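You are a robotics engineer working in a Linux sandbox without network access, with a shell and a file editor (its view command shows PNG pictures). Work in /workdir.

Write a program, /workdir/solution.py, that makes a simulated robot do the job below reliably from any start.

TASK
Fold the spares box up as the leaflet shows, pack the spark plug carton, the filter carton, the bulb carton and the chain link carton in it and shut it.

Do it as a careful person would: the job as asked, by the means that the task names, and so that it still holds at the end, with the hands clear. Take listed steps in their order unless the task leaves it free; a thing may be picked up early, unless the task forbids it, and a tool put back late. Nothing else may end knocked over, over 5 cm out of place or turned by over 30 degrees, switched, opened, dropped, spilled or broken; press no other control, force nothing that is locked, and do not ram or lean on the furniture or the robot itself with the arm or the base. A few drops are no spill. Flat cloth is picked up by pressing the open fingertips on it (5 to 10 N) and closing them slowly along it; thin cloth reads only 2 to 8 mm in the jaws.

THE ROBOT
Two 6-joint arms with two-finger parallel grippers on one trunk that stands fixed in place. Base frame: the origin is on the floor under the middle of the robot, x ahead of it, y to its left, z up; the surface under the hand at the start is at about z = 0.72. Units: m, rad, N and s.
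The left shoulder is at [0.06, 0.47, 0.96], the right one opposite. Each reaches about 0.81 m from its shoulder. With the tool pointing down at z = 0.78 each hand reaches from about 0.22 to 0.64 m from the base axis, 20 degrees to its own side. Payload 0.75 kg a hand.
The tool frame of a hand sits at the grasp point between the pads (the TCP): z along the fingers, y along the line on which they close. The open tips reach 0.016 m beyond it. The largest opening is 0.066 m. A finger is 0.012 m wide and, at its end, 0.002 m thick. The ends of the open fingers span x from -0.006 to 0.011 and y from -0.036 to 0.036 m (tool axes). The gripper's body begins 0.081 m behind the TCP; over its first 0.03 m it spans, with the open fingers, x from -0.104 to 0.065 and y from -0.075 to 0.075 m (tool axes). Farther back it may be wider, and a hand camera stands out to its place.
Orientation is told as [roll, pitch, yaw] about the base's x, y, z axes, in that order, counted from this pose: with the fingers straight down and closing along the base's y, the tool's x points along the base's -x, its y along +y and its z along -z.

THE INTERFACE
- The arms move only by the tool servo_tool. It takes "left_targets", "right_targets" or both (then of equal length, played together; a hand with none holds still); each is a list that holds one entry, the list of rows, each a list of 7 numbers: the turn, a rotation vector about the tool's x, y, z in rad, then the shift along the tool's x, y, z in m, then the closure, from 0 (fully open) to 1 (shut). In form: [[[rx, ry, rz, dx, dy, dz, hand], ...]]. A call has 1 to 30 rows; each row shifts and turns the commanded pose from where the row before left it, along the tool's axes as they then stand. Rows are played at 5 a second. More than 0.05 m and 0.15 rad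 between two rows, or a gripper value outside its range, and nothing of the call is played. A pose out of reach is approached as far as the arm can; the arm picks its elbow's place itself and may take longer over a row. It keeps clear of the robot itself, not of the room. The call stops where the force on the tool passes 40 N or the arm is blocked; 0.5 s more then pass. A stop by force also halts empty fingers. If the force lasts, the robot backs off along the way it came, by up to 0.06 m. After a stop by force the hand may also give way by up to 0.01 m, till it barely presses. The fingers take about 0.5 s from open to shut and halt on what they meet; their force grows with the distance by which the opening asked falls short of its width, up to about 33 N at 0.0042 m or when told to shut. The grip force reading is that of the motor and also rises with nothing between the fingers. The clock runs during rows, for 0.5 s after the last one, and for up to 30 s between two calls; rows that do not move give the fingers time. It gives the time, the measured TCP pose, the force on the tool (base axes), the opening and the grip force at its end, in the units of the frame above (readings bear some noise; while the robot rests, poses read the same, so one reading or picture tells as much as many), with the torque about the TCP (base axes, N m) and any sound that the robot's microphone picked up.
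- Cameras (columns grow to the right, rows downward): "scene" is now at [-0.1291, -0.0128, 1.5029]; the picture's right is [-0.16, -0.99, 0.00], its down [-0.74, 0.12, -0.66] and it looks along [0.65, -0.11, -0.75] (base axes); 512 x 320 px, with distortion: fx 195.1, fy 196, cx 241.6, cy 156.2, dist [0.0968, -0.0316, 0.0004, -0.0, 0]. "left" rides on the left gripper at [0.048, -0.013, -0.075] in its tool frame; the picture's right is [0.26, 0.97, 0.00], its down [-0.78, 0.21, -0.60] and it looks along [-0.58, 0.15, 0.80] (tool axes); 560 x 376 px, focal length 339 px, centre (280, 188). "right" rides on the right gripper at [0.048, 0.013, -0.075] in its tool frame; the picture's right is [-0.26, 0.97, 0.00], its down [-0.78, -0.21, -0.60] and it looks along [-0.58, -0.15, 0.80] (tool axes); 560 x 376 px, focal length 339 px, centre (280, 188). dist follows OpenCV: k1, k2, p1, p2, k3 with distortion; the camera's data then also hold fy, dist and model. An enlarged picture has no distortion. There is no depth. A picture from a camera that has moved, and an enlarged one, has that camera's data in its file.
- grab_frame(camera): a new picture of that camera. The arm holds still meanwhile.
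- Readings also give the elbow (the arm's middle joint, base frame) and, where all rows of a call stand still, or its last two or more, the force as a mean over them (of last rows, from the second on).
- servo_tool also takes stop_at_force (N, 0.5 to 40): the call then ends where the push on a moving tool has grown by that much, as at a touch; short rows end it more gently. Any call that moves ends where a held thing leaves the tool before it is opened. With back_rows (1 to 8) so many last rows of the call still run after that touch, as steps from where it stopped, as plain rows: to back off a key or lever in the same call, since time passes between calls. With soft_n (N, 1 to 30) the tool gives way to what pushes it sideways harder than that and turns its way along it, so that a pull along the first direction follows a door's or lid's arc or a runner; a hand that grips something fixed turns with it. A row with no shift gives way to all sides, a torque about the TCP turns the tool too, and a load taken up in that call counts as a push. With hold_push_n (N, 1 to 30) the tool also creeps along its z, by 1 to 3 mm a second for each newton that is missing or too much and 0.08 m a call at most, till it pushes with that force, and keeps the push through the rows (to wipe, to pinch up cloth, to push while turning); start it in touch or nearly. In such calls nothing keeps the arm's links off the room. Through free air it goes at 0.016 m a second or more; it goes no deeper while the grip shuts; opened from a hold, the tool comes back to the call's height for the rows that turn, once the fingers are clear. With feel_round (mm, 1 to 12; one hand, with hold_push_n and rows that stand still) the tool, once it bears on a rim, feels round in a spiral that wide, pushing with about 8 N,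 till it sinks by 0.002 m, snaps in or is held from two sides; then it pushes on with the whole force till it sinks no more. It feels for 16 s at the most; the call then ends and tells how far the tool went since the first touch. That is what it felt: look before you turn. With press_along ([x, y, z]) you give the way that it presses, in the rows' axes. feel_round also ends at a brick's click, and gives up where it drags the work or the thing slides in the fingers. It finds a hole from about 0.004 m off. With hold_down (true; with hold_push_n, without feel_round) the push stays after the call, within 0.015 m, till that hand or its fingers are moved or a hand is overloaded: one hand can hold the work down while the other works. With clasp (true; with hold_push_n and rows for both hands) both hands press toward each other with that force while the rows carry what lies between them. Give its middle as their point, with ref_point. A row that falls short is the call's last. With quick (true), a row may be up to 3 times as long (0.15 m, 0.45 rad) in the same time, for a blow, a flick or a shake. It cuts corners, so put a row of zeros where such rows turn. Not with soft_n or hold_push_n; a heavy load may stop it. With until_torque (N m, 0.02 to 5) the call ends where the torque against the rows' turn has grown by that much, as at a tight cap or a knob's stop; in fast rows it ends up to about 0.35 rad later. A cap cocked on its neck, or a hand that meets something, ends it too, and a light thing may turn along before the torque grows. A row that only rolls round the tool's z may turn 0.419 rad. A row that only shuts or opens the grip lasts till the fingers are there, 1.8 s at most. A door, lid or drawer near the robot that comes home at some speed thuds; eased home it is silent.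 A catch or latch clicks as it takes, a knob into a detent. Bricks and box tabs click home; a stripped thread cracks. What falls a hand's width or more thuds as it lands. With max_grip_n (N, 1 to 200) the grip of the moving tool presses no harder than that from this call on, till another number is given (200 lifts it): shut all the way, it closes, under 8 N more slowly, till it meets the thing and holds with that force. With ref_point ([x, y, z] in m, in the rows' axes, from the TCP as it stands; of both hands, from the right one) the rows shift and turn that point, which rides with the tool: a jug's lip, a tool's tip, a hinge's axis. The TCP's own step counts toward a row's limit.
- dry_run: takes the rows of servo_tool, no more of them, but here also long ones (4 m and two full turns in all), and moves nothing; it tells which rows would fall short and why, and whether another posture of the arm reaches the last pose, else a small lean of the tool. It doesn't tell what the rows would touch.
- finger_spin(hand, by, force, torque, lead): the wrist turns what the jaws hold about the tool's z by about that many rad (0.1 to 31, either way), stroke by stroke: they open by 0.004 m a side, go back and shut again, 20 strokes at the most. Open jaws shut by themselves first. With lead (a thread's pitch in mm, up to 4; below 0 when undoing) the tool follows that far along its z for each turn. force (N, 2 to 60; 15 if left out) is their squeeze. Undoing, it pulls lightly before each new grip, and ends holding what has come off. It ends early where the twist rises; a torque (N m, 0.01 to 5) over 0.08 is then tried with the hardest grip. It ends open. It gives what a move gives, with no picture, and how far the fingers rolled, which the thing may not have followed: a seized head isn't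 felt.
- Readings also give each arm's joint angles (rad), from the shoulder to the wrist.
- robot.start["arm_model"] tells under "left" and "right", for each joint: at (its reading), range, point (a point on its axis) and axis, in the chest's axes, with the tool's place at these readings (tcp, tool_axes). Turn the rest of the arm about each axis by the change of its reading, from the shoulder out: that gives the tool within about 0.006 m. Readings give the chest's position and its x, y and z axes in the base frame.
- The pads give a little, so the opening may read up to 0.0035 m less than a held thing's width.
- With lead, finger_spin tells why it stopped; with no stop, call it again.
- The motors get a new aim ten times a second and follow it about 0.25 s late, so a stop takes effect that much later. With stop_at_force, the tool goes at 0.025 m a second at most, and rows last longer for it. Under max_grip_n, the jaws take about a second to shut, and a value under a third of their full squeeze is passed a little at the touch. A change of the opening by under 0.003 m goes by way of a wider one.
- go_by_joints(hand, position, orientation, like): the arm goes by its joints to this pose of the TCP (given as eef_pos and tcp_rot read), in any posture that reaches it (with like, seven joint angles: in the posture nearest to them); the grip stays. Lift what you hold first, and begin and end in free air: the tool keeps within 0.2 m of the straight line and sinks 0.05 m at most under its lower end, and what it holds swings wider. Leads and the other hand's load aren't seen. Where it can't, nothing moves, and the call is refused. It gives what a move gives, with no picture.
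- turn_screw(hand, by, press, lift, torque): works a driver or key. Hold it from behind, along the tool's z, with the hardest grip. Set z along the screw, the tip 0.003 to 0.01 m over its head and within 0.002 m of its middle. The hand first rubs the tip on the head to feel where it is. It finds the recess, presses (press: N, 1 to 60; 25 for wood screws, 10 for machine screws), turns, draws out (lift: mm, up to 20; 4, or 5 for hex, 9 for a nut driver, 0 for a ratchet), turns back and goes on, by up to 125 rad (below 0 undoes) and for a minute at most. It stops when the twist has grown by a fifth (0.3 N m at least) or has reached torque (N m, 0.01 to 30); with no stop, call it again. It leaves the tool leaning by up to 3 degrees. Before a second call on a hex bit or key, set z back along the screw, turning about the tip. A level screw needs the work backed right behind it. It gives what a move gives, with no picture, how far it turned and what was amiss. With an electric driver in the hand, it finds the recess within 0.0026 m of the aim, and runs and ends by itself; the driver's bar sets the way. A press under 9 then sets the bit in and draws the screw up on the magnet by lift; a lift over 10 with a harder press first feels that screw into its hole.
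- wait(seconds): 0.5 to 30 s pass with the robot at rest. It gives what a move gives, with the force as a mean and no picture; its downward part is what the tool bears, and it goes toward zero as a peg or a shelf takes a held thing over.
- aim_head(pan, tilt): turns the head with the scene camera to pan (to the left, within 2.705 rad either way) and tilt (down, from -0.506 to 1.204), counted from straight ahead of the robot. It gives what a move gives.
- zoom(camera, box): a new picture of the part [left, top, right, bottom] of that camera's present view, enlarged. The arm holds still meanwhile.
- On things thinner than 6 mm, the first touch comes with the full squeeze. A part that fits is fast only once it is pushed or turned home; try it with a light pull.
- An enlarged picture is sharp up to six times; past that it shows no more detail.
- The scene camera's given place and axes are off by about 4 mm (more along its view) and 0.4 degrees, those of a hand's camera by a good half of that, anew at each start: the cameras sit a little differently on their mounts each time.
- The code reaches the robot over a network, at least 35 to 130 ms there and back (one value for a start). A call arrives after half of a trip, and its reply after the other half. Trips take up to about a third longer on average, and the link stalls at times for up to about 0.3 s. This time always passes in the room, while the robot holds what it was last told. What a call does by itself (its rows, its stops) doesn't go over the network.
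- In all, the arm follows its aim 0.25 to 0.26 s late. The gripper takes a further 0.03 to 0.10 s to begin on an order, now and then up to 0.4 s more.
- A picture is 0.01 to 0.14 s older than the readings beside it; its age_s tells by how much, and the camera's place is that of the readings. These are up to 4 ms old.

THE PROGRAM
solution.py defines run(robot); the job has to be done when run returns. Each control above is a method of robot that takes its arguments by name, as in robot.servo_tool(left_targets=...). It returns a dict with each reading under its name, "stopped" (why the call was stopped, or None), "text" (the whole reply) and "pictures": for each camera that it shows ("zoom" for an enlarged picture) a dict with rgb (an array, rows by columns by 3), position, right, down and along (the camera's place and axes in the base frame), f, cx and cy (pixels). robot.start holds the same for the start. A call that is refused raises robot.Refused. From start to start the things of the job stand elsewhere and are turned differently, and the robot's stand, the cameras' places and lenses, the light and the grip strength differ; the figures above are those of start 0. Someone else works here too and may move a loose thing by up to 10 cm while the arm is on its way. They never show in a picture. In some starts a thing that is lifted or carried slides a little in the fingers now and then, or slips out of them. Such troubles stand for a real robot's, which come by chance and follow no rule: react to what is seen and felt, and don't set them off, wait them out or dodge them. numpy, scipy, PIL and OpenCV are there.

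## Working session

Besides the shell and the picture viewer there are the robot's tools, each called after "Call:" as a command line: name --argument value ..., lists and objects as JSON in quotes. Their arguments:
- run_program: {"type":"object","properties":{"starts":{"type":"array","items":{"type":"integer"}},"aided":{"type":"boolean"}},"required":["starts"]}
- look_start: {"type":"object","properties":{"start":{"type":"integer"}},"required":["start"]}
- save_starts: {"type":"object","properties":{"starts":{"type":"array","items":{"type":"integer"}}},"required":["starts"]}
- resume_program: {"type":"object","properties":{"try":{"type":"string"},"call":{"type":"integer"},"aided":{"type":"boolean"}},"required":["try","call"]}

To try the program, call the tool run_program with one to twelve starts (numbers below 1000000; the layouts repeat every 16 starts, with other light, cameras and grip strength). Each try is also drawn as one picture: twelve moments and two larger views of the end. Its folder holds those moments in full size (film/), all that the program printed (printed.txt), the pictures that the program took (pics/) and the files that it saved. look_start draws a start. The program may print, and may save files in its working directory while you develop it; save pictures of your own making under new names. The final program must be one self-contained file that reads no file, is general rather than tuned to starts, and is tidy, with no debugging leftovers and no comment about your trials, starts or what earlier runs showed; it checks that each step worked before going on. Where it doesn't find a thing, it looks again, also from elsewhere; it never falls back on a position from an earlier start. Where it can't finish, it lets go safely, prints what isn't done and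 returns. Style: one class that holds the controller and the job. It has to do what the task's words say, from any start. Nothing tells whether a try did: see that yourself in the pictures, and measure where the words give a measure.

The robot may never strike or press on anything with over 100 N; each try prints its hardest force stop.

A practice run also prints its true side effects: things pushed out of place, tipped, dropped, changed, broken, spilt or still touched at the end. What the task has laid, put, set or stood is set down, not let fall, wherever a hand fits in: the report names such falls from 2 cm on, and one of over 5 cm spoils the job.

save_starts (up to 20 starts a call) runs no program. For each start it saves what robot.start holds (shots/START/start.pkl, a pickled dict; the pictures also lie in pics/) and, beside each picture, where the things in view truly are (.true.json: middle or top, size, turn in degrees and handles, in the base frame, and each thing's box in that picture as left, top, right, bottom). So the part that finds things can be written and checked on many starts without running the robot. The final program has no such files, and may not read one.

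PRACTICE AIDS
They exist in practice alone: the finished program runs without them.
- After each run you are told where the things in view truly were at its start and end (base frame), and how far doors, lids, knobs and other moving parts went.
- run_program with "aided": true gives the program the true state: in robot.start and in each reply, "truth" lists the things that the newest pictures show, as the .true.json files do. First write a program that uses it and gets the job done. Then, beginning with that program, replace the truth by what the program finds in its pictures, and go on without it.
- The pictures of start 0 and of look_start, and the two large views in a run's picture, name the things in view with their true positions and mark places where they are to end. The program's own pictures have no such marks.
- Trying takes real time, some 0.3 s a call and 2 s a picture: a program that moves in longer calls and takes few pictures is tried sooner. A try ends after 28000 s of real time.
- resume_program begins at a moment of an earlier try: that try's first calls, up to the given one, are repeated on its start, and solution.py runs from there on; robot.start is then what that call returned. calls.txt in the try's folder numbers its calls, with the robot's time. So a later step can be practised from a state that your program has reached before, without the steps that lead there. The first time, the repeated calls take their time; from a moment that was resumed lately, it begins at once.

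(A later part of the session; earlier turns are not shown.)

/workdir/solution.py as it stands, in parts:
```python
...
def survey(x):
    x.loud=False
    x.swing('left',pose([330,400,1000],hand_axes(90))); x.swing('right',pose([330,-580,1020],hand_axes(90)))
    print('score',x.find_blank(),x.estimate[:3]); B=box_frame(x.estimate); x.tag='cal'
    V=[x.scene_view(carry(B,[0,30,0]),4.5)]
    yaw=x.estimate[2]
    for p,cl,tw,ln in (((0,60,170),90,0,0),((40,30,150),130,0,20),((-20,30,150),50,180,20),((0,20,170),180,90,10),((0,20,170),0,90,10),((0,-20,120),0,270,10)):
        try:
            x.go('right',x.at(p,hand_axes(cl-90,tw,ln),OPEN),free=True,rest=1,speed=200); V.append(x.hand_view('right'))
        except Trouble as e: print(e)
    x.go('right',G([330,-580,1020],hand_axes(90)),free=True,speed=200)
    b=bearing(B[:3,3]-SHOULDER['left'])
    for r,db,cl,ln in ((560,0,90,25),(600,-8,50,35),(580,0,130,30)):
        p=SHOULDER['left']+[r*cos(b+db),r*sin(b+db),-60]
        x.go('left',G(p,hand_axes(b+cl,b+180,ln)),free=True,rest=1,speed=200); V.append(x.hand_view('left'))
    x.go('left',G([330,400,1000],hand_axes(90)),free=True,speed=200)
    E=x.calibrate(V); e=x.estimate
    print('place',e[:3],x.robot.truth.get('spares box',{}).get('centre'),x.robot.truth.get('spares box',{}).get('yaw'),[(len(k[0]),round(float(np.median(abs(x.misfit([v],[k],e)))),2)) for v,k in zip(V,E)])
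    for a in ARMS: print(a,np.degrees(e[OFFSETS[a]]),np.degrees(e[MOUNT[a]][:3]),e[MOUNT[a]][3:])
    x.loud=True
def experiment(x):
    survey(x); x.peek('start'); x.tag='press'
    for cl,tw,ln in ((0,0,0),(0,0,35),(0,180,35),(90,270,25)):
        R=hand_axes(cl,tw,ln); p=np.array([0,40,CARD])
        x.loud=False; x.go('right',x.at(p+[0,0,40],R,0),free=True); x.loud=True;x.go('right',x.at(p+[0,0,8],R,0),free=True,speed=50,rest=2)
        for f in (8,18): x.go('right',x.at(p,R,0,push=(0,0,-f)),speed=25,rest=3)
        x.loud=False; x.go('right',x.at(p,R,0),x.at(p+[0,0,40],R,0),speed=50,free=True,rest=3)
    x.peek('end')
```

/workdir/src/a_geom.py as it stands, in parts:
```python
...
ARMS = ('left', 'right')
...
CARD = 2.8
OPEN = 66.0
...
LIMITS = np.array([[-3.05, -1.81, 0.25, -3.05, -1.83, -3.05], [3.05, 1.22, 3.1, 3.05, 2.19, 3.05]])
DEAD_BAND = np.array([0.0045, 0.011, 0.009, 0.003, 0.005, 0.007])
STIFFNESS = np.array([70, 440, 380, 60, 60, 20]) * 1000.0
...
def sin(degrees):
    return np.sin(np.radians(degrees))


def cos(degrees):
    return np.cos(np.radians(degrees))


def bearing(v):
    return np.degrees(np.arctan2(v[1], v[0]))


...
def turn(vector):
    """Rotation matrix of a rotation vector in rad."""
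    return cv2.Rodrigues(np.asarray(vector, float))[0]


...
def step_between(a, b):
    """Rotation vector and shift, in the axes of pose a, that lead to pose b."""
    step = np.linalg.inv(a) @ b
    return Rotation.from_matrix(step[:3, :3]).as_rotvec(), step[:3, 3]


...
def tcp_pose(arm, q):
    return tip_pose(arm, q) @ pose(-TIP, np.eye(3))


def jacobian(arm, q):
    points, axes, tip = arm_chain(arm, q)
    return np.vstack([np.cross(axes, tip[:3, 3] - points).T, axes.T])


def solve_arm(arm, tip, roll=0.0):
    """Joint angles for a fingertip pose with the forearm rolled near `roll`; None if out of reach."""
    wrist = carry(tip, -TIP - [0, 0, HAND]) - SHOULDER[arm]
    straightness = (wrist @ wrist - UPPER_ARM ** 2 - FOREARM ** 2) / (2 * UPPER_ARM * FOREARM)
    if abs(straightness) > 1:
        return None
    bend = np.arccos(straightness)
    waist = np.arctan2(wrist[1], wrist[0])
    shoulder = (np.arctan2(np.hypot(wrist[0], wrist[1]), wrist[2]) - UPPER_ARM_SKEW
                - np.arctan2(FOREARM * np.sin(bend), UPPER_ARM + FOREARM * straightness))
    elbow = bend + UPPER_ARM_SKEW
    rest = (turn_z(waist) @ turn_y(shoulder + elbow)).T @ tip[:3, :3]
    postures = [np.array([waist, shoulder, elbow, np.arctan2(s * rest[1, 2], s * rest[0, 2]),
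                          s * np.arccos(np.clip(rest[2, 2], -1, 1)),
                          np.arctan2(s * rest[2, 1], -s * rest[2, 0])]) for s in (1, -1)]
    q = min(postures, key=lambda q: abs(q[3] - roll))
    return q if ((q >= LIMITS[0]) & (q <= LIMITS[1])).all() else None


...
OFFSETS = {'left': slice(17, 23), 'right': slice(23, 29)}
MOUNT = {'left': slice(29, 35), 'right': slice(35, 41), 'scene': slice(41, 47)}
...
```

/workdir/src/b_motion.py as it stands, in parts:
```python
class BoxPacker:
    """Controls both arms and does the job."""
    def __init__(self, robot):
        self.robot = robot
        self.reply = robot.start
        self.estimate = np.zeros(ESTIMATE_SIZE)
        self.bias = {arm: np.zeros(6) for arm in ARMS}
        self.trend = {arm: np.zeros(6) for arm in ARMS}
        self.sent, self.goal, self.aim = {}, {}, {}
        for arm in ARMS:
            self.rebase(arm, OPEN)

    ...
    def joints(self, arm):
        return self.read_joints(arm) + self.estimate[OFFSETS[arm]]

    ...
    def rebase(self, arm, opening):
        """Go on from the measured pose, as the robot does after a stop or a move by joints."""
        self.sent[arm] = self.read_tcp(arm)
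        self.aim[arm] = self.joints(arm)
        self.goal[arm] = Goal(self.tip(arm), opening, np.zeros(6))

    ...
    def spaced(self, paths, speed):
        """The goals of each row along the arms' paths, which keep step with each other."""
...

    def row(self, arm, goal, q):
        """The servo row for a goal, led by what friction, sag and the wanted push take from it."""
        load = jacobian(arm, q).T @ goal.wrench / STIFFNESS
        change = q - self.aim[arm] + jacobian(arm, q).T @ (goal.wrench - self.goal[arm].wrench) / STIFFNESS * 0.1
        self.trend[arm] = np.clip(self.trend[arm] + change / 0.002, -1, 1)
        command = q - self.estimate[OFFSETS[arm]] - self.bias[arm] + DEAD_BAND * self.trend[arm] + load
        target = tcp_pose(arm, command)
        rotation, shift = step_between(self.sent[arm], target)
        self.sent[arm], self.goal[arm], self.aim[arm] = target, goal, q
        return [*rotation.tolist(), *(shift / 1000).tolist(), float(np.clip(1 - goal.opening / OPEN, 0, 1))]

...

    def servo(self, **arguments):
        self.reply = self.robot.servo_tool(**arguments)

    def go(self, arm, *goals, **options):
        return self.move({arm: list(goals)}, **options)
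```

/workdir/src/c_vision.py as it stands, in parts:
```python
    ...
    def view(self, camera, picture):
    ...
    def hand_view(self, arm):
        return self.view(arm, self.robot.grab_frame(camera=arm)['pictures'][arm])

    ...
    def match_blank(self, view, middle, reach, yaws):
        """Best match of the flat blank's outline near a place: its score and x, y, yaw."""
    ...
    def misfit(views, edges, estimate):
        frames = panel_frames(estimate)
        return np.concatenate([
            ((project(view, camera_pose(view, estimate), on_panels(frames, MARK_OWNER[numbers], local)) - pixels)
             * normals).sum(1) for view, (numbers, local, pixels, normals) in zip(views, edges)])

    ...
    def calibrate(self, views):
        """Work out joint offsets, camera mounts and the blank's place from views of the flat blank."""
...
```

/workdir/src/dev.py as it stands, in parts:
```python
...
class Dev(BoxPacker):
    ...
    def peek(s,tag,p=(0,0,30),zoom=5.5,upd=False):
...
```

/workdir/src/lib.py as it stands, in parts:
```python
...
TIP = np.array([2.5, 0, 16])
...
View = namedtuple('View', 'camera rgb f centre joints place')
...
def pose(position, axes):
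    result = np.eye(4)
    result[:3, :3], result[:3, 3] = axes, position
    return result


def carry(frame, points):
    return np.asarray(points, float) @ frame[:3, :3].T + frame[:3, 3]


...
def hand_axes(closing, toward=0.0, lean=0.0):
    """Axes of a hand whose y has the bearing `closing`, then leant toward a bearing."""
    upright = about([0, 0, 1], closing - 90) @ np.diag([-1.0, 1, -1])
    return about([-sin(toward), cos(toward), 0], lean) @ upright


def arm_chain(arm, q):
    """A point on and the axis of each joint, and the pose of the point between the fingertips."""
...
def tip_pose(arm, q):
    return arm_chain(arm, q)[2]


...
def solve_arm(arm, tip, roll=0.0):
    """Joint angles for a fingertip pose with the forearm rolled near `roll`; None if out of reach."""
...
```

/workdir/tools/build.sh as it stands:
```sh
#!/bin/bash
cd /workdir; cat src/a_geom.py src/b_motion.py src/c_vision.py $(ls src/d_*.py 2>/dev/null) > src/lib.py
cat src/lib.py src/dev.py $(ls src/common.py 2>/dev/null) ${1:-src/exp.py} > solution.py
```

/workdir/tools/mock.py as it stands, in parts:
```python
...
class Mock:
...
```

```bash
cd /workdir && python3 - <<'EOF'
s=open('src/b_motion.py').read()
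i=s.index('    def row('); j=s.index('    def servo(')
s=s[:i]+'''    def command(self, arm, goal, q):
        """The step to send for a goal, led by what friction, sag and the wanted push take from it."""
        give = jacobian(arm, q).T / STIFFNESS[:, None]
        change = q - self.aim[arm] + 0.1 * give @ (goal.wrench - self.goal[arm].wrench)
        self.trend[arm] = np.clip(self.trend[arm] + change / 0.002, -1, 1)
        lead = DEAD_BAND * self.trend[arm] + give @ goal.wrench - self.bias[arm]
        before, self.sent[arm] = self.sent[arm], tcp_pose(arm, q - self.estimate[OFFSETS[arm]] + lead)
        self.goal[arm], self.aim[arm] = goal, q
        return step_between(before, self.sent[arm])

    def move(self, paths, speed=150.0, free=False, rest=0, **options):
        """Run arms along lists of goals; False if the robot stopped it. A `free` move ends in the air."""
        goals = {arm: path + path[-1:] * rest for arm, path in self.spaced(paths, speed).items()}
        postures = {arm: self.postures(arm, goals[arm]) for arm in goals}
        rows = {arm: [] for arm in goals}
        for k in range(max(map(len, goals.values()))):
            steps = {arm: self.command(arm, goals[arm][k], postures[arm][k]) for arm in goals}
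            parts = 1 + int(max(max(np.linalg.norm(rotation) / 0.148, np.linalg.norm(shift) / 49)
                                for rotation, shift in steps.values()))
            for arm, (rotation, shift) in steps.items():
                closure = np.clip(1 - goals[arm][k].opening / OPEN, 0, 1)
                rows[arm] += [np.r_[rotation / parts, shift @ turn(rotation * n / parts) / (1000 * parts),
                                    closure].tolist() for n in range(parts)]
        for first in range(0, max(map(len, rows.values())), 30):
            self.servo(**{arm + '_targets': [rows[arm][first:first + 30]] for arm in rows}, **options)
            if self.reply['stopped']:
                for arm in rows:
                    self.rebase(arm, self.goal[arm].opening)
                return False
        if free:
            for arm in rows:
                self.bias[arm] += np.clip(self.joints(arm) - self.aim[arm], -0.02, 0.02)
        return True

'''+s[j:]
open('src/b_motion.py','w').write(s)
EOF
tools/build.sh; for s in 14 15 8; do python3 tools/mock.py $s; done
cat > tools/t_find.py <<'EOF'
import sys,pickle,time; sys.path.insert(0,'src'); sys.path.insert(0,'tools')
from mock import *
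np.set_printoptions(precision=2, suppress=True, linewidth=200)
L=pickle.load(open('runs/004_start0/log.pkl','rb')); x=BoxPacker(Mock(0)); V=[]
for e in L:
    x.reply=e['r']
    if e['tag']=='bench':
        t=time.time(); sc,x.estimate[:3]=x.match_blank(x.view('scene',e['pic']),[380,-180],230,np.arange(0,360,2.)); print(sc,x.estimate[:3],time.time()-t)
    if e['tag']in('blank','cal'): V.append(x.view(e['cam'],e['pic']))
e0=x.estimate.copy()
for S in (V[:1]+V[4:],V[:1]+V[4:10],V[:1]+V[10:16],V[:1]+V[16:22]):
    x.estimate=e0.copy(); t=time.time(); E=x.calibrate(S); e=x.estimate; a='right'
    print(time.time()-t,e[:3],[(len(k[0]),round(float(np.median(abs(x.misfit([v],[k],e)))),2)) for v,k in zip(S,E)]);print(np.degrees(e[OFFSETS[a]]),np.degrees(e[MOUNT[a]][:3]),e[MOUNT[a]][3:],e[41:])
EOF
python3 tools/t_find.py
```

```text
t 77.10000000000001 []
left [-1.3, -0.25, 1.43, -0.06, 0.59, -0.71] [-0.25, 0.52, 2.02, 0.19, 1.4, 0.4]
right [-0.39, -0.27, 1.12, -1.0, 0.67, -2.02] [1.1, 0.86, 2.21, 0.52, 1.57, 1.28]
t 76.50000000000001 []
left [-1.17, -0.25, 1.43, -0.06, 0.59, -0.71] [0.8, 0.52, 2.0, 0.19, 1.4, 0.8]
right [-0.39, -0.23, 0.8, -0.88, 0.81, -2.01] [0.93, 1.1, 2.04, 0.5, 1.73, 1.25]
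t 75.90000000000002 []
left [-1.35, -0.25, 1.26, -0.07, 0.59, -0.71] [0.68, 0.52, 2.03, 0.19, 1.52, 0.68]
right [-0.39, -0.26, 1.49, -1.19, 0.51, -2.11] [0.93, 0.72, 2.3, 0.51, 1.57, 1.25]
0.5845527998898008 [ 456. -176.  158.] 1.4227373600006104
3.711296558380127 [ 462.01 -181.55  158.43] [(433, 0.13), (147, 0.46), (222, 0.62), (124, 0.53), (186, 0.14), (229, 0.28), (313, 0.25), (202, 0.35), (228, 0.25), (198, 0.35), (178, 0.52), (245, 0.22), (182, 0.3), (152, 0.72), (248, 0.2), (247, 0.36), (139, 0.23), (233, 0.34), (218, 0.3), (173, 0.61), (289, 0.53), (178, 0.19), (261, 0.58), (202, 0.74), (256, 0.22)]
[ 0.07  0.    0.19  0.81 -0.94  1.69] [-0.08 -0.21 -0.13] [ 0.13  0.08 -2.84] [ 0.    0.   -0.    2.85 -2.71  5.34]
1.139857292175293 [ 461.97 -181.35  158.47] [(433, 0.13), (147, 0.34), (222, 0.25), (124, 0.86), (186, 0.13), (229, 0.2), (313, 0.2)]
[ 0.05  0.19 -0.05  0.9  -0.75  1.66] [-0.19 -0.26 -0.17] [ 0.07 -0.41 -2.7 ] [ 0.    0.   -0.    2.9  -2.65  5.28]
1.4740090370178223 [ 462.61 -181.    158.51] [(433, 0.13), (202, 0.22), (228, 0.16), (198, 0.32), (178, 0.4), (245, 0.27), (182, 0.22)]
[ 0.05 -0.    0.1   0.77 -0.89  1.55] [-0.05 -0.18 -0.11] [-0.17 -0.16 -2.35] [ 0.    0.   -0.    2.83 -2.96  5.65]
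1.5826373100280762 [ 461.31 -181.04  158.35] [(433, 0.12), (152, 0.32), (248, 0.2), (247, 0.22), (139, 0.2), (233, 0.27), (218, 0.34)]
[ 0.1   0.05  0.14  0.89 -0.88  1.77] [-0.09 -0.12 -0.05] [-0.41 -0.46 -2.92] [ 0.    0.    0.    2.2  -2.28  4.79]
```

Call:
run_program --starts '[14,8]' --aided true

```text
start 14: the program ran to its end; ended at 88 s after 46 calls; force stops 0; side effects: none; picture: runs/015_start14/film.png
truly, at the start (base frame, m): spares box middle [0.36, -0.146, 0.721], turned 157.0 degrees; spark plug carton middle [0.498, 0.109, 0.731], turned 107.0 degrees; spares box inside top [0.359, -0.147, 0.723], turned 157.0 degrees; filter carton middle [0.634, 0.281, 0.731], turned -87.0 degrees; bulb carton middle [0.584, 0.138, 0.73], turned 163.0 degrees; chain link carton middle [0.641, 0.173, 0.729], turned 169.0 degrees; spares box front wall middle [0.397, -0.057, 0.721], turned to -0.0 degrees (shut 90.0, open 0.0); spares box right front ear middle [0.296, -0.013, 0.721], turned to -0.0 degrees (shut 90.0, open 0.0); spares box wall top middle [0.407, -0.032, 0.721], turned to -0.0 degrees (shut 90.0, open 0.0); spares box right side middle [0.258, -0.103, 0.721], turned to 0.0 degrees (shut 90.0, open 0.0); spares box inner wall middle [0.418, -0.007, 0.721], turned to 0.0 degrees (shut 90.0, open 0.0); spares box left front ear middle [0.499, -0.099, 0.721], turned to -0.0 degrees (shut 90.0, open 0.0); spares box back wall middle [0.323, -0.234, 0.721], turned to -0.0 degrees (shut 90.0, open 0.0); spares box left side middle [0.462, -0.188, 0.721], turned to 0.0 degrees (shut 90.0, open 0.0); spares box right back ear middle [0.221, -0.191, 0.721], turned to 0.0 degrees (shut 90.0, open 0.0); spares box left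 back ear middle [0.425, -0.276, 0.721], turned to 0.0 degrees (shut 90.0, open 0.0)
truly, at the end (base frame, m): spares box middle [0.36, -0.146, 0.721], turned 157.0 degrees; spark plug carton middle [0.498, 0.109, 0.731], turned 107.0 degrees; spares box inside top [0.359, -0.148, 0.723], turned 157.0 degrees; filter carton middle [0.634, 0.281, 0.731], turned -87.0 degrees; bulb carton middle [0.584, 0.138, 0.73], turned 163.0 degrees; chain link carton middle [0.641, 0.173, 0.729], turned 169.0 degrees; spares box back wall middle [0.323, -0.235, 0.721], turned to 0.0 degrees (shut 90.0, open 0.0); spares box right side middle [0.258, -0.104, 0.722], turned to 0.0 degrees (shut 90.0, open 0.0); spares box left side middle [0.462, -0.189, 0.722], turned to 0.0 degrees (shut 90.0, open 0.0); spares box right back ear middle [0.221, -0.191, 0.722], turned to 0.1 degrees (shut 90.0, open 0.0); spares box left back ear middle [0.425, -0.277, 0.722], turned to 0.1 degrees (shut 90.0, open 0.0); spares box front wall middle [0.397, -0.058, 0.722], turned to 0.0 degrees (shut 90.0, open 0.0); spares box lid middle [0.288, -0.318, 0.722], turned to -0.0 degrees (shut 90.0, open 0.0); spares box wall top middle [0.407, -0.033, 0.722], turned to 0.0 degrees (shut 90.0, open 0.0); spares box right front ear middle [0.295, -0.014, 0.722], turned to -0.0 degrees (shut 90.0, open 0.0); spares box left front ear middle [0.499, -0.099, 0.722], turned to -0.0 degrees (shut 90.0, open 0.0)
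truly, parts that move: spares box front wall turns from 90 (shut) to 0 (open) degrees: -0 at the start, -0 to 0.1 on the way, 0 at the end; spares box right front ear turns from 90 (shut) to 0 (open) degrees: -0 at the start, -0 to -0 on the way, -0 at the end; spares box wall top turns from 90 (shut) to 0 (open) degrees: -0 at the start, -0 to -0 on the way, 0 at the end; spares box right side turns from 90 (shut) to 0 (open) degrees: 0 at the start, 0 to 0 on the way, 0 at the end; spares box inner wall turns from 90 (shut) to 0 (open) degrees: 0 at the start, 0 to 0 on the way, 0 at the end; spares box left front ear turns from 90 (shut) to 0 (open) degrees: -0 at the start, -0 to -0 on the way, -0 at the end; spares box back wall turns from 90 (shut) to 0 (open) degrees: -0 at the start, -0 to 0.1 on the way, 0 at the end; spares box left side turns from 90 (shut) to 0 (open) degrees: 0 at the start, 0 to 0 on the way, 0 at the end
score 0.4551163419671015 [ 357. -158.  158.]
place [ 366.5 -146.8  157.4] [0.36, -0.146, 0.721] 157.0 [(310, 0.14), (216, 0.25), (209, 0.22), (210, 0.23), (142, 0.22), (119, 0.35), (94, 0.36), (268, 0.22), (170, 0.18), (205, 0.15)]
left [ 0.5 -0.3 -0.4 -1.5 -0.7 -0.2] [ 0.1 -0.  -0. ] [ 0.7 -3.6  2.9]
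right [-0.3 -0.  -0.1  0.4 -1.1 -0.9] [-0.   0.2  0.2] [0.7 0.9 0.2]
# 25 start moved [0. 0. 0.] tilt 0 
    27 r err [-1.2 -1.   0. ] rot [-0.2  0.3  0.3] F [0.8 2.6 2.3] w 0.0 g 26
    28 r err [ 0.1  0.3 -0.6] rot [-0.1  0.   0.1] F [0.6 1.1 8.3] w 0.0 g 26
    29 r err [-0.  -0.1 -0.2] rot [-0.1  0.   0.1] F [ 0.3  3.2 13.5] w 0.0 g 25
    32 r err [-0.5 -3.1  0.7] rot [-0.2 -0.   0.2] F [-0.2  3.6  3.4] w 0.0 g 26
    33 r err [ 0.7 -2.9  0.8] rot [-0.7 -0.1 -0.1] F [0.1 1.9 6.6] w 0.0 g 26
    34 r err [ 0.6 -2.3  0.6] rot [-0.6 -0.1 -0. ] F [-0.6  0.8 14.8] w 0.0 g 26
    37 r err [-1.8 -1.2 -1. ] rot [-0.1  0.1 -0.2] F [4.4 5.2 2.6] w 0.0 g 26
    38 r err [-2.7 -1.1 -0. ] rot [-0.2  0.5 -0.2] F [4.3 4.2 9.3] w 0.0 g 26
    39 r err [-2.7 -1.1 -0. ] rot [-0.2  0.5 -0.2] F [ 2.7  4.1 18.3] w 0.0 g 25
    42 r err [ 0.2 -3.5  1.7] rot [-0.6  0.2  0.6] F [2.5 5.6 2.8] w 0.0 g 26
    43 r err [ 0.1 -1.8 -0. ] rot [-0.3  0.4 -0.1] F [3.  6.3 9.1] w 0.0 g 26
    44 r err [ 0.8 -1.5 -0.9] rot [-0.3  0.2 -0.2] F [ 2.1  4.3 16.1] w 0.0 g 26
# 46 end moved [0. 0. 0.] tilt 0

start 8: the program ran to its end; ended at 87 s after 46 calls; force stops 0; side effects: none; picture: runs/015_start8/film.png
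truly, at the start (base frame, m): spares box middle [0.368, -0.262, 0.721], turned 147.0 degrees; spark plug carton middle [0.537, 0.105, 0.731], turned 174.0 degrees; spares box inside top [0.367, -0.263, 0.723], turned 147.0 degrees; filter carton middle [0.611, 0.165, 0.731], turned -70.0 degrees; bulb carton middle [0.465, 0.058, 0.73], turned -25.0 degrees; chain link carton middle [0.577, 0.236, 0.729], turned 66.0 degrees; spares box front wall middle [0.42, -0.182, 0.721], turned to -0.0 degrees (shut 90.0, open 0.0); spares box right side middle [0.275, -0.201, 0.721], turned to 0.0 degrees (shut 90.0, open 0.0); spares box wall top middle [0.435, -0.159, 0.721], turned to -0.0 degrees (shut 90.0, open 0.0); spares box right front ear middle [0.329, -0.12, 0.721], turned to -0.0 degrees (shut 90.0, open 0.0); spares box inner wall middle [0.45, -0.137, 0.721], turned to 0.0 degrees (shut 90.0, open 0.0); spares box back wall middle [0.315, -0.342, 0.721], turned to -0.0 degrees (shut 90.0, open 0.0); spares box right back ear middle [0.223, -0.281, 0.721], turned to 0.0 degrees (shut 90.0, open 0.0); spares box left side middle [0.46, -0.323, 0.721], turned to 0.0 degrees (shut 90.0, open 0.0); spares box left front ear middle [0.514, -0.241, 0.721], turned to -0.0 degrees (shut 90.0, open 0.0); spares box left back ear middle [0.407, -0.402, 0.721], turned to 0.0 degrees (shut 90.0, open 0.0)
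truly, at the end (base frame, m): spares box middle [0.368, -0.262, 0.721], turned 147.0 degrees; spark plug carton middle [0.537, 0.105, 0.731], turned 174.0 degrees; spares box inside top [0.367, -0.264, 0.723], turned 147.0 degrees; filter carton middle [0.611, 0.165, 0.731], turned -70.0 degrees; bulb carton middle [0.465, 0.058, 0.73], turned -25.0 degrees; chain link carton middle [0.577, 0.236, 0.729], turned 66.0 degrees; spares box back wall middle [0.315, -0.342, 0.721], turned to 0.0 degrees (shut 90.0, open 0.0); spares box right side middle [0.275, -0.201, 0.722], turned to 0.1 degrees (shut 90.0, open 0.0); spares box right back ear middle [0.223, -0.281, 0.722], turned to 0.1 degrees (shut 90.0, open 0.0); spares box left side middle [0.46, -0.323, 0.722], turned to 0.1 degrees (shut 90.0, open 0.0); spares box left back ear middle [0.407, -0.402, 0.722], turned to 0.1 degrees (shut 90.0, open 0.0); spares box front wall middle [0.421, -0.182, 0.722], turned to 0.1 degrees (shut 90.0, open 0.0); spares box lid middle [0.265, -0.418, 0.722], turned to 0.0 degrees (shut 90.0, open 0.0); spares box wall top middle [0.436, -0.159, 0.722], turned to 0.0 degrees (shut 90.0, open 0.0); spares box right front ear middle [0.329, -0.12, 0.722], turned to -0.0 degrees (shut 90.0, open 0.0); spares box left front ear middle [0.514, -0.242, 0.722], turned to -0.0 degrees (shut 90.0, open 0.0)
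truly, parts that move: spares box front wall turns from 90 (shut) to 0 (open) degrees: -0 at the start, -0 to 0.1 on the way, 0.1 at the end; spares box right side turns from 90 (shut) to 0 (open) degrees: 0 at the start, 0 to 0.1 on the way, 0.1 at the end; spares box wall top turns from 90 (shut) to 0 (open) degrees: -0 at the start, -0 to -0 on the way, 0 at the end; spares box right front ear turns from 90 (shut) to 0 (open) degrees: -0 at the start, -0 to -0 on the way, -0 at the end; spares box inner wall turns from 90 (shut) to 0 (open) degrees: 0 at the start, 0 to 0 on the way, 0 at the end; spares box back wall turns from 90 (shut) to 0 (open) degrees: -0 at the start, -0 to 0.1 on the way, 0 at the end; spares box right back ear turns from 90 (shut) to 0 (open) degrees: 0 at the start, 0 to 0.1 on the way, 0.1 at the end; spares box left side turns from 90 (shut) to 0 (open) degrees: 0 at the start, 0 to 0.1 on the way, 0.1 at the end
score 0.42131238464915427 [ 369. -269.  146.]
place [ 365.8 -262.1  146.4] [0.368, -0.262, 0.721] 147.0 [(325, 0.15), (208, 0.33), (206, 0.15), (210, 0.29), (142, 0.23), (125, 0.2), (96, 0.4), (317, 0.2), (105, 13.1), (251, 0.17)]
left [-0.3  0.1  0.3 -0.1 -2.   2.9] [-0.3 -0.2 -0.1] [-2.7  0.9 -0.3]
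right [-0.4  0.   0.   1.5 -0.3 -0.9] [-0.  -0.1 -0.1] [-1.2  1.   0.1]
# 25 start moved [0. 0. 0.] tilt 0 
    27 r err [-0.7 -2.3 -0.4] rot [-0.1  0.2  0.6] F [1.3 1.2 2.2] w 0.0 g 26
    28 r err [-0.8 -2.7 -0.2] rot [-0.3  0.3  0.6] F [1.9 1.  5.2] w 0.0 g 25
    29 r err [-0.8 -2.7 -0.2] rot [-0.3  0.3  0.6] F [ 1.2  1.6 14.8] w 0.0 g 26
    32 r err [-0.8 -1.9 -0. ] rot [-0.2  0.1  0.2] F [0.6 2.9 3.8] w 0.0 g 26
    33 r err [ 1.8 -0.1 -0.2] rot [-0.1 -0.5 -0.1] F [ 1.   7.3 13.2] w 0.0 g 25
    34 r err [ 1.9  0.2 -0.4] rot [-0.1 -0.5 -0.4] F [ 0.1  7.5 20.1] w 0.0 g 26
    37 r err [-1.6 -1.  -1.6] rot [-0.1  0.2 -0.2] F [3.3 3.9 3.3] w 0.0 g 26
    38 r err [-2.9 -1.2  0.3] rot [-0.3  0.7 -0.2] F [ 3.8  3.1 10.9] w 0.0 g 26
    39 r err [-3.4 -1.2  0.4] rot [-0.6  0.7 -0. ] F [ 2.   3.  20.5] w 0.0 g 25
    42 r err [ 1.4 -2.5  0.2] rot [-0.3  0.1  0.2] F [2.4 5.6 3.1] w 0.0 g 26
    43 r err [ 0.5 -2.1  0. ] rot [-0.5  0.2  0.1] F [1.6 1.6 8.5] w 0.0 g 25
    44 r err [ 0.7 -2.5 -0.2] rot [-0.6  0.1  0. ] F [ 2.7  1.9 15.4] w 0.0 g 26
# 46 end moved [0. 0. 0.] tilt 0
```

```bash
cd /workdir && cat > tools/ident.py <<'EOF'
import sys,pickle,glob; sys.path.insert(0,'src')
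from lib import *
np.set_printoptions(precision=1, suppress=True, linewidth=200)
D=[];TAU=[];TR=[];FREE=[];Q=[];RUN=[]
for n,f in enumerate(sys.argv[1:]):
    for c in pickle.load(open(f+'/log.pkl','rb'))['calls']:
        for a in c['arms']:
            r=c['r']; m=-1 if a=='left' else 1; q=np.array(r[a+'_joint angles'])[[0,1,3,4,5,6]]*[m,1,1,m,1,m]
            qc=solve_arm(a,c['sent'][a]@pose(TIP,np.eye(3)),q[3])
            if qc is None or r['stopped']: continue
            F=np.array(r.get(a+'_mean force',r[a+'_ft_force'])); M=1000*np.array(r[a+'_moment'])-np.cross(tip_pose(a,q)[:3,:3]@TIP,F)
            tau=-jacobian(a,q).T@np.r_[F,M]/1000
            D.append(qc-q);TAU.append(tau);TR.append(c['trend'][a]);FREE.append(not np.any(c['goal'][a][2]));Q.append(q);RUN.append(2*n+(a=='left'))
            if n==0: print(a[0],c['n'],'dq',1000*(qc-q),'tau',tau*[1,1,1,10,10,10],'tr',c['trend'][a])
D,TAU,TR,FREE,Q,RUN=map(np.array,(D,TAU,TR,FREE,Q,RUN))
for j in range(6):
    A=np.c_[TAU[:,j],np.eye(RUN.max()+1)[RUN]]; c=np.linalg.lstsq(A,D[:,j],rcond=None)[0]; print(j,'K %.0f'%(1/c[0]),c[1:]*1000,'res %.1f'%(1000*np.std(A@c-D[:,j])),end=' | ')
    A=np.c_[TR[:,j],np.eye(RUN.max()+1)[RUN]][FREE]; c=np.linalg.lstsq(A,D[FREE,j],rcond=None)[0]; print('band',c*1000,'res %.1f'%(1000*np.std(A@c-D[FREE,j])),end=' | ')
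    c=np.linalg.lstsq(A,TAU[FREE,j],rcond=None)[0]; print('fric %.2f res %.2f'%(c[0],np.std(A@c-TAU[FREE,j])))
EOF
python3 tools/ident.py runs/015*
```

```text
r 5 dq [ -0.5   7.9 -25.7  21.    4.4 -20.8] tau [  0.4  -0.3  -1.7   0.  -10.8  -1.1] tr [ 1.  1. -1. -1. -1. -1.]
r 7 dq [  2.8  -1.   -8.6  20.3  -3.3 -22.3] tau [-0.   0.8  0.7 -0.1 -0.  -1. ] tr [ 1.  1.  1. -1. -1. -1.]
r 9 dq [ -2.5   4.7 -16.   20.2   2.9  -0.5] tau [-0.3 -0.  -1.2  1.5 -9.2  0.8] tr [-1.  1. -1.  1.  1.  1.]
r 11 dq [ -5.2 -14.2  -7.4  24.6   0.7 -15.1] tau [ 0.1  0.1  2.1 -0.8 12.  -0.5] tr [-0.7 -1.   1.   1.  -1.  -1. ]
r 13 dq [ -7.3 -14.4  -7.5  24.1   1.7  -6. ] tau [-0.6 -0.6  0.4 -1.1  5.5  0.9] tr [-1.  -0.8  1.   1.  -0.3  1. ]
r 15 dq [ -1.5   0.6 -21.7  21.3   4.4  -9.5] tau [  0.1  -0.4  -2.2  -0.5 -14.4   0.6] tr [ 1.  1. -1. -1.  1.  1.]
r 17 dq [-1.2  9.5 -7.3  6.3  1.7 -2.2] tau [-0.2 -0.5 -1.5 -1.2 -5.7 -0.8] tr [-1.  1. -1.  1.  1. -1.]
l 18 dq [ -6.5   7.4 -21.3 -10.   -6.8   4. ] tau [ -0.3  -0.2  -1.9  -0.8 -12.2   0.3] tr [-1.  1. -1. -1. -1.  1.]
l 20 dq [ -2.    6.5 -27.8 -17.4  -5.4   9.5] tau [ -0.2  -0.4  -2.2   1.4 -13.8   0.9] tr [-1.  1. -1.  1. -1.  1.]
l 22 dq [  2.4 -12.8 -16.5 -10.1  -2.5  -4.5] tau [-0.4 -1.2  1.3 -1.5 11.7 -0.6] tr [ 1. -1.  1. -1.  1. -1.]
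l 24 dq [ 1.9 -5.1 -6.5  4.9 -6.5 -3. ] tau [ 0.2 -0.8 -0.9  3.  -0.   1.2] tr [ 1. -1. -1.  1.  1.  1.]
r 26 dq [  9.    0.7 -11.3  27.8  -8.2 -23.7] tau [  0.1  -0.3  -2.1   0.6 -12.4  -0.2] tr [ 1.  1. -1.  1. -1. -1.]
r 27 dq [  9.1   0.3  -6.4  31.8  -3.4 -20.7] tau [ 0.1  0.3 -0.8 -0.  -5.9 -0.5] tr [ 1.   1.  -0.6  1.  -1.  -1. ]
r 28 dq [  9.3   7.6  -9.1  31.3   0.4 -17.9] tau [ 0.3  2.7  1.   0.6 -2.7 -0.4] tr [ 1.  1. -1.  1. -1. -1.]
r 29 dq [  9.3  16.9   0.1  31.4  -2.  -17.9] tau [ 0.5  4.8  1.2  2.9 -6.1  0.6] tr [ 1.   1.  -0.8  1.  -1.  -1. ]
r 30 dq [  7.3 -23.5 -11.4  27.2   6.7 -12.9] tau [-0.  -0.8  0.8 -0.3  8.7 -0.3] tr [ 1.  -1.  -0.7  1.   1.  -1. ]
r 31 dq [ 10.1  -3.5  -7.1  19.4  -2.4 -10.9] tau [0.2 0.8 0.7 2.4 0.1 0.1] tr [ 1.  1.  1. -1.  1.  1.]
r 32 dq [ 11.   -5.  -16.8  18.4 -11.6  -5.1] tau [ 0.6  0.5 -1.1 -2.  -9.   0.1] tr [ 1.  1. -1. -1. -1.  1.]
r 33 dq [  9.9   3.7 -10.2  28.2 -18.  -12.4] tau [ 0.3  2.3  0.4  2.6 -8.3  0.5] tr [ 1.  1. -1. -1. -1.  1.]
r 34 dq [  9.9  12.6  -6.2  41.9 -32.3 -11.7] tau [  0.7   5.3   1.3   7.8 -19.9   0.7] tr [ 1.   1.  -0.8 -0.5 -1.   1. ]
r 35 dq [  6.9 -23.  -10.5  25.6  -8.7 -24. ] tau [-0.4 -0.8  1.2  1.7 11.  -0.6] tr [ 1. -1.  1.  1.  1. -1.]
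r 36 dq [ -2.    7.5 -18.8  27.1  14.8  -9.6] tau [ -0.5   0.1  -1.6   1.8 -11.4  -0.6] tr [-1.  1. -1.  1.  1. -1.]
r 37 dq [  0.1   2.8 -12.1  26.4   2.7 -11. ] tau [ -0.7  -0.3  -1.9   1.7 -13.   -0.5] tr [-1.  1. -1.  1. -1. -1.]
r 38 dq [  2.2  10.4  -5.7  20.1  -5.7 -13.5] tau [ -0.5   2.2  -1.   -1.9 -18.2  -0.6] tr [-1.  1. -1.  1. -1. -1.]
r 39 dq [  2.2  19.5  -0.7   7.1 -22.5 -14.2] tau [ -0.5   5.7   0.2  -9.8 -28.5  -0.8] tr [-1.   1.  -0.8  0.4 -1.  -1. ]
r 40 dq [  2.2 -24.7   2.6  16.9   4.1  -0.6] tau [ 0.4 -0.7  1.4 -1.  14.3  0.8] tr [-1. -1.  1. -1.  1.  1.]
r 41 dq [  6.5 -24.2  -7.1  17.1  -0.9 -17.9] tau [-0.5 -0.6  2.  -1.8 17.5 -1.1] tr [ 1. -1.  1. -1. -1. -1.]
r 42 dq [  1.8   1.4 -21.4  20.2   3.2  -0.5] tau [  0.1  -0.2  -2.   -1.3 -14.8   0.8] tr [ 1.  1. -1. -1. -1.  1.]
r 43 dq [ -0.9   9.2 -17.2  25.9  -3.7  -7.4] tau [ -0.2   2.3  -0.9  -0.4 -17.1   0.6] tr [ 1.  1. -1. -1. -1.  1.]
r 44 dq [ -0.9  16.4 -11.7  27.5 -18.3  -8.1] tau [ -0.3   5.4   0.4   1.7 -23.9  -0.1] tr [ 1.   1.  -0.8 -0.8 -1.   1. ]
r 45 dq [ -0.9 -24.1  -7.1  24.5   6.2 -17.8] tau [-0.4 -0.   2.2 -0.4 17.6 -0.6] tr [ 1.  -1.   1.   0.3  1.  -1. ]
0 K 171 [3.4 0.1 3.2 6.5] res 4.6 | band [ 3.1  1.5 -1.1  1.9  6.8] res 4.0 | fric 0.09 res 0.31
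1 K 228 [-5.5  1.9  2.7 -6.8] res 9.8 | band [10.3 -9.3 -1.  -1.2 -9.3] res 5.8 | fric 0.19 res 0.45
2 K 278 [-10.2 -14.7  -8.1  -5.3] res 4.9 | band [  6.  -11.  -15.   -9.4  -5.5] res 5.1 | fric 1.59 res 0.62
3 K 73 [ 23.3  -8.9  19.6 -20.6] res 6.9 | band [  2.2  21.8  -8.2  18.5 -19.4] res 6.4 | fric 0.05 res 0.15
4 K 245 [-1.  -3.8 -0.8 -5. ] res 9.0 | band [ 2.1  0.8 -5.3  1.  -6.5] res 5.8 | fric 0.31 res 1.03
5 K 17 [-11.7  -1.  -12.   15.9] res 6.1 | band [  5.9 -10.6  -1.4 -11.3  16.3] res 6.2 | fric 0.06 res 0.03
```

```bash
cd /workdir && cat > tools/ident.py <<'EOF'
import sys,pickle,glob; sys.path.insert(0,'src')
from lib import *
from scipy.optimize import least_squares
np.set_printoptions(precision=1, suppress=True, linewidth=200)
def grav(side,q):
    P,A,T=arm_chain(side,q)
    ms=[(1,0.8,P[1]+.7*(P[2]-P[1])),(2,0.75,P[2]+.6*(P[3]-P[2])),(5,0.85,carry(T,[-10,0,-136]))]
    return np.array([sum(m*A[j]@np.cross(c-P[j],[0,0,-9.81]) for k,m,c in ms if k>=j) for j in range(6)])/1000
S=[]
for n,f in enumerate(sys.argv[1:]):
    for c in pickle.load(open(f+'/log.pkl','rb'))['calls']:
        for a in c['arms']:
            r=c['r']; m=-1 if a=='left' else 1; q=np.array(r[a+'_joint angles'])[[0,1,3,4,5,6]]*[m,1,1,m,1,m]
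            if r['stopped'] or np.any(c['goal'][a][2]): continue
            S.append((2*n+(a=='left'),a,q,c['sent'][a],c['trend'][a],grav(a,q),c['n']))
NR=2*len(sys.argv[1:])
def res(x):
    out=[]
    for k,a,q,T,tr,G,n in S:
        e=x[12+6*k:18+6*k]; P=pose([330,400 if a=='left' else -580,1000],np.eye(3)); E=P@pose(e[3:],turn(e[:3]/1000))@np.linalg.inv(P)
        out.append(1000*(solve_arm(a,E@T@pose(TIP,np.eye(3)),q[3])-q)-x[:6]*tr-x[6:12]*G)
    return np.array(out)
s=least_squares(lambda x:np.r_[res(x).ravel(),x*.02],np.zeros(12+6*NR),loss='soft_l1',f_scale=2)
print('band',s.x[:6],'sag',s.x[6:12]); print(s.x[12:].reshape(-1,6)); R=res(s.x); print(R.std(0))
for r,e in list(zip(R,S))[:26]: print(e[1][0],e[6],r,e[4])
EOF
python3 tools/ident.py runs/015*; grep -n "" runs/015_start14/calls.txt | head -8 | cut -c1-250
```

```text
band [ 3.1 10.5  6.6  1.2  2.   6.2] sag [  0.   -2.3  -3.1 -22.7  -6.1  -9.2]
[[ -8.9 -18.5   2.4   1.   -1.2   5.6]
 [ -3.2 -12.4  -2.7   1.    2.    5.8]
 [ -6.  -19.6  -1.4  -0.8  -1.    5.4]
 [ -6.  -18.4   0.5  -1.3  -2.2   4.7]]
[2.8 2.7 3.2 2.6 3.4 4.3]
r 5 [-1.   2.9 -5.9  0.2  5.  -4.3] [ 1.  1. -1. -1. -1. -1.]
r 7 [ 1.7 -1.4  0.5  0.2  0.6 -2.7] [ 1.  1.  1. -1. -1. -1.]
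r 9 [ 1.8  1.2  1.6 -2.8 -2.4 -0.8] [-1.  1. -1.  1.  1.  1.]
r 11 [-0.   1.9 -0.8 -2.5  0.5  2.4] [-0.7 -1.   1.   1.  -1.  -1. ]
r 13 [-1.4 -0.8 -0.9 -0.3  0.3 -1.2] [-1.  -0.8  1.   1.  -0.3  1. ]
r 15 [-3.7  1.4 -0.1  4.1 -0.5 -8.8] [ 1.  1. -1. -1.  1.  1.]
r 17 [ 0.3 -5.3  5.4  3.2 -1.2  0.1] [-1.  1. -1.  1.  1. -1.]
l 18 [-3.3 -0.6  2.6  2.2 -0.1 -3.3] [-1.  1. -1. -1. -1.  1.]
l 20 [ 0.5 -0.6 -0.6 -5.4  0.7  0.1] [-1.  1. -1.  1. -1.  1.]
l 22 [-0.7  0.6 -6.1  1.4  0.6  0.4] [ 1. -1.  1. -1.  1. -1.]
l 24 [ 6.7  3.5  2.1  2.8 -0.6  1.4] [ 1. -1. -1.  1.  1.  1.]
r 26 [ 2.5 -0.6  6.2 -1.  -8.  -3.6] [ 1.  1. -1.  1. -1. -1.]
r 27 [ 1.3 -0.4  7.5  0.6 -3.4  1.1] [ 1.   1.  -0.6  1.  -1.  -1. ]
r 30 [ 1.4 -3.7  4.1 -1.2  2.7  6.8] [ 1.  -1.  -0.7  1.   1.  -1. ]
r 31 [ 1.9 -0.5 -1.3 -2.2  2.  -2.8] [ 1.  1.  1. -1.  1.  1.]
r 32 [ 1.5 -1.2  1.7 -5.1 -2.6  3.5] [ 1.  1. -1. -1. -1.  1.]
r 35 [-0.7  1.  -4.6  1.7 -4.4 -3.5] [ 1. -1.  1.  1.  1. -1.]
r 36 [-2.6  5.4 -4.5  1.5  7.8  2.5] [-1.  1. -1.  1.  1. -1.]
r 37 [-1.9  1.   1.3  0.3 -0.5  1.4] [-1.  1. -1.  1. -1. -1.]
r 40 [ 1.5 -5.7  3.4 -6.1 -3.2 -0.8] [-1. -1.  1. -1.  1.  1.]
r 41 [ 0.8 -1.2 -0.9 -1.7 -2.6 -3.6] [ 1. -1.  1. -1. -1. -1.]
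r 42 [-5.3  3.6 -2.3  0.6  1.5  1.5] [ 1.  1. -1. -1. -1.  1.]
r 45 [-6.6 -1.3 -1.   4.2  0.4 -3.6] [ 1.  -1.   1.   0.3  1.  -1. ]
r 5 [-0.1 -3.9  0.3  1.7  4.6 -2.3] [ 1.   1.  -1.   0.3 -1.  -1. ]
r 7 [ 1.3 -2.1  2.3 -0.1  2.   1. ] [ 1.  1.  1. -1. -1. -1.]
r 9 [-1.  -2.2  1.1 -0.7 -3.1 -0.4] [-1.  1. -1.  1.  1.  1.]
1:1 1.3 s go_by_joints
2:2 3.6 s go_by_joints
3:3 3.7 s zoom
4:4 5.1 s zoom
5:5 8.1 s servo_tool
6:6 8.2 s grab_frame
7:7 10.7 s servo_tool
8:8 10.8 s grab_frame
```

```bash
cd /workdir && python3 - <<'EOF'
import sys,pickle,glob; sys.path.insert(0,'src')
from lib import *
np.set_printoptions(precision=1, suppress=True, linewidth=200)
for f in sorted(glob.glob('runs/015*')):
    v=View(*pickle.load(open(f+'/log.pkl','rb'))['views'][0]['view'])
    for a,p in (('right',[330,-580,1020]),('left',[330,400,1000])):
        T=tip_pose(a,v.joints[a]); print(a,1000*Rotation.from_matrix(hand_axes(90)@T[:3,:3].T).as_rotvec(),p-T[:3,3])
c=pickle.load(open(f+'/log.pkl','rb'))['calls'][15]; print(c['r']['text'])
EOF
```

```text
right [-10.1 -20.1   0.2] [-0.4 -1.8  6.3]
left [ -6.6 -17.3  -0.6] [0.3 1.1 5.5]
right [ -5.7 -19.7  -2.2] [-1.  -0.3  5.1]
left [ -5.7 -22.7  -2. ] [ 0.1 -1.6  5.7]
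t: 55.6
left_eef_pos: [0.3318, 0.3949, 1.0262]
left_tcp_rot: [-0.033, -0.047, -0.01]
left_ft_force: [0.5, -0.1, -1.9]
left_mean force: [0.49, -0.68, -1.83]
left_moment: [-0.05, -0.08, 0.08]
left_opening: 0.066
left_gripper_force: 0.0
left_joint angles: [0.255, -0.283, 0.0, 1.984, 0.021, 1.388, 0.239]
left_elbow: [0.0349, 0.477, 1.2651]
right_eef_pos: [0.3419, -0.2946, 0.7793]
right_tcp_rot: [-0.007, 0.021, 0.998]
right_ft_force: [-0.8, -0.7, -5.0]
right_mean force: [-0.36, 0.77, -3.84]
right_moment: [0.02, -0.1, -0.01]
right_opening: 0.0
right_gripper_force: 26.1
right_joint angles: [0.565, 0.349, 0.0, 2.162, -0.026, 0.646, -0.414]
right_elbow: [0.1941, -0.3849, 1.2219]
right joints allow a turn about the tool's z of: [3.491, -2.618]
chest position: [-0.0, 0.0001, 0.96]
chest axes: [[1.0, 0.0, 0.0], [0.0, 1.0, 0.0], [0.0, 0.0, 1.0]]
head pan, tilt: [-0.171, 0.763]
```

```bash
cd /workdir && cat > tools/ident.py <<'EOF'
import sys,pickle,glob; sys.path.insert(0,'src')
from lib import *
from scipy.optimize import least_squares
np.set_printoptions(precision=2, suppress=True, linewidth=200)
S=[]
for n,f in enumerate(sys.argv[1:]):
    L=pickle.load(open(f+'/log.pkl','rb')); v=View(*L['views'][0]['view'])
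    E={a:pose(p,hand_axes(90))@np.linalg.inv(tip_pose(a,v.joints[a])) if '015' in f else np.eye(4) for a,p in (('right',[330,-580,1020]),('left',[330,400,1000]))}
    for c in L['calls']:
        if c['r']['stopped']: break
        for a in c['arms']:
            r=c['r']; m=-1 if a=='left' else 1; q=np.array(r[a+'_joint angles'])[[0,1,3,4,5,6]]*[m,1,1,m,1,m]
            if np.any(c['goal'][a][2]): continue
            S.append((a,q,1000*(solve_arm(a,E[a]@c['sent'][a]@pose(TIP,np.eye(3)),q[3])-q),c['trend'][a],arm_chain(a,q),c['n']))
def res(x):
    out=[]
    for a,q,d,tr,(P,A,T),n in S:
        lev=np.array([x[12]*(P[2]-P[1]),x[13]*(P[3]-P[2]),T[:3,:3]@[x[14]*100,0,100]])
        arm=np.array([0*lev[0],lev.sum(0),lev[1:].sum(0),lev[2],lev[2],lev[2]])
        G=(A*np.cross(arm,[0,0,1])).sum(1)/100
        out.append(d-x[:6]*tr-x[6:12]*G)
    return np.array(out)
x0=np.r_[np.zeros(6),np.ones(6),2,1.5,0]
s=least_squares(lambda x:np.r_[res(x).ravel(),(x-x0)*.05],x0,loss='soft_l1',f_scale=2)
print('band',s.x[:6],'sag',s.x[6:12],s.x[12:]); R=res(s.x); print(R.std(0),R.mean(0))
E=np.array([jacobian(e[0],e[1])[:3]@r/1000 for e,r in zip(S,R)]); print(E.std(0),abs(E).max(0))
EOF
python3 tools/ident.py runs/015*
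```

```text
band [ 3.15 10.67  6.77  0.82  1.85  5.9 ] sag [ 1.    1.59  1.63 16.12  5.91  0.49] [ 2.81  2.26 -0.17]
[3.09 3.45 4.5  3.68 3.59 5.02] [-0.43 -0.   -0.07 -0.07 -0.61  1.04]
[0.93 1.31 1.2 ] [2.04 2.86 5.59]
```

```bash
cd /workdir && python3 - <<'EOF'
s=open('src/a_geom.py').read()
s=s.replace("DEAD_BAND = np.array([0.0045, 0.011, 0.009, 0.003, 0.005, 0.007])","DEAD_BAND = np.array([3.1, 10.6, 6.8, 1.0, 2.0, 5.9]) / 1000")
s=s.replace('''def solve_arm(''','''def sag(arm, q):
    """How far the arm's own weight pulls each joint from its command."""
    points, axes, tip = arm_chain(arm, q)
    hand = tip[:3, :3] @ [-17, 0, 100]
    forearm = hand + 2.26 * (points[3] - points[2])
    levers = np.array([hand, forearm + 2.81 * (points[2] - points[1]), forearm, hand, hand, hand])
    return (axes * np.cross(levers, [0, 0, -1])).sum(1) * [0, 1.6, 1.6, 16, 5.9, 0] / 1e5


def solve_arm(''')
open('src/a_geom.py','w').write(s)
s=open('src/b_motion.py').read()
s=s.replace("        self.bias = {arm: np.zeros(6) for arm in ARMS}\n","")
s=s.replace("- self.bias[arm]","- sag(arm, q)")
s=s.replace('''        if free:
            for arm in rows:
                self.bias[arm] += np.clip(self.joints(arm) - self.aim[arm], -0.02, 0.02)
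''','').replace("free=False, ","").replace(" A `free` move ends in the air.","")
s=s.replace('''        self.rebase(arm, self.goal[arm].opening)

    def at''','''        self.rebase(arm, self.goal[arm].opening)
        self.sent[arm] = tcp

    def at''').replace(" or a move by joints","")
open('src/b_motion.py','w').write(s)
s=open('src/exp.py').read().replace("free=True,","")
open('src/common.py','w').write(s[:s.index('def experiment')].replace(",((0,20,170),0,90,10),((0,-20,120),0,270,10)",",((0,20,170),0,90,10)"))
EOF
cat > src/exp.py <<'EOF'
def pinch(x,s,d,th,F,up=0,w=None,dz=0,y=0):
    L=47.6; a,b=d+L*cos(th),L*sin(th); r=np.hypot(a,b); g=np.sqrt(r*r-up*up); tilt=bearing([a,b])-bearing([g,up])-2
    R=hand_axes(0,90+90*s,tilt); g=g if w is None else w
    return x.at([s*(86.6-d),y,CARD+dz],R,0 if w is None else w,-s*g/2,(0,0,-F))
def experiment(x):
    survey(x); x.peek('start')
    for s,F,Gp in ((-1,18,10),(1,22,20)):
        x.loud=False; x.go('right',pinch(x,s,14,0,0,w=66,dz=90),pinch(x,s,14,0,0,w=66,dz=20)); x.loud=True
        x.go('right',pinch(x,s,14,0,0,w=66),pinch(x,s,14,0,F,w=66),speed=30,rest=1)
        x.go('right',pinch(x,s,14,0,F),rest=4,max_grip_n=Gp); x.peek('closed'); x.hand_view('right')
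        for a,b in ((0,10),(10,30),(30,55)):
            x.go('right',*[pinch(x,s,14,t,F) for t in np.linspace(a,b,4)[1:]],speed=20); x.peek('up %d'%b)
        x.hand_view('right')
        x.go('right',pinch(x,s,14,45,F,w=66),pinch(x,s,14,0,F,w=66),pinch(x,s,14,0,0,w=66,dz=70),speed=60); x.peek('released',upd=True)
EOF
tools/build.sh; python3 tools/mock.py 14
```

```text
t 69.2 []
left [-1.3, -0.26, 1.41, -0.06, 0.59, -0.7] [-0.25, 0.51, 2.0, 0.18, 1.41, 0.4]
right [-0.39, -0.28, 1.12, -1.07, 0.7, -2.01] [1.09, 0.82, 2.08, 0.67, 1.57, 1.13]
```

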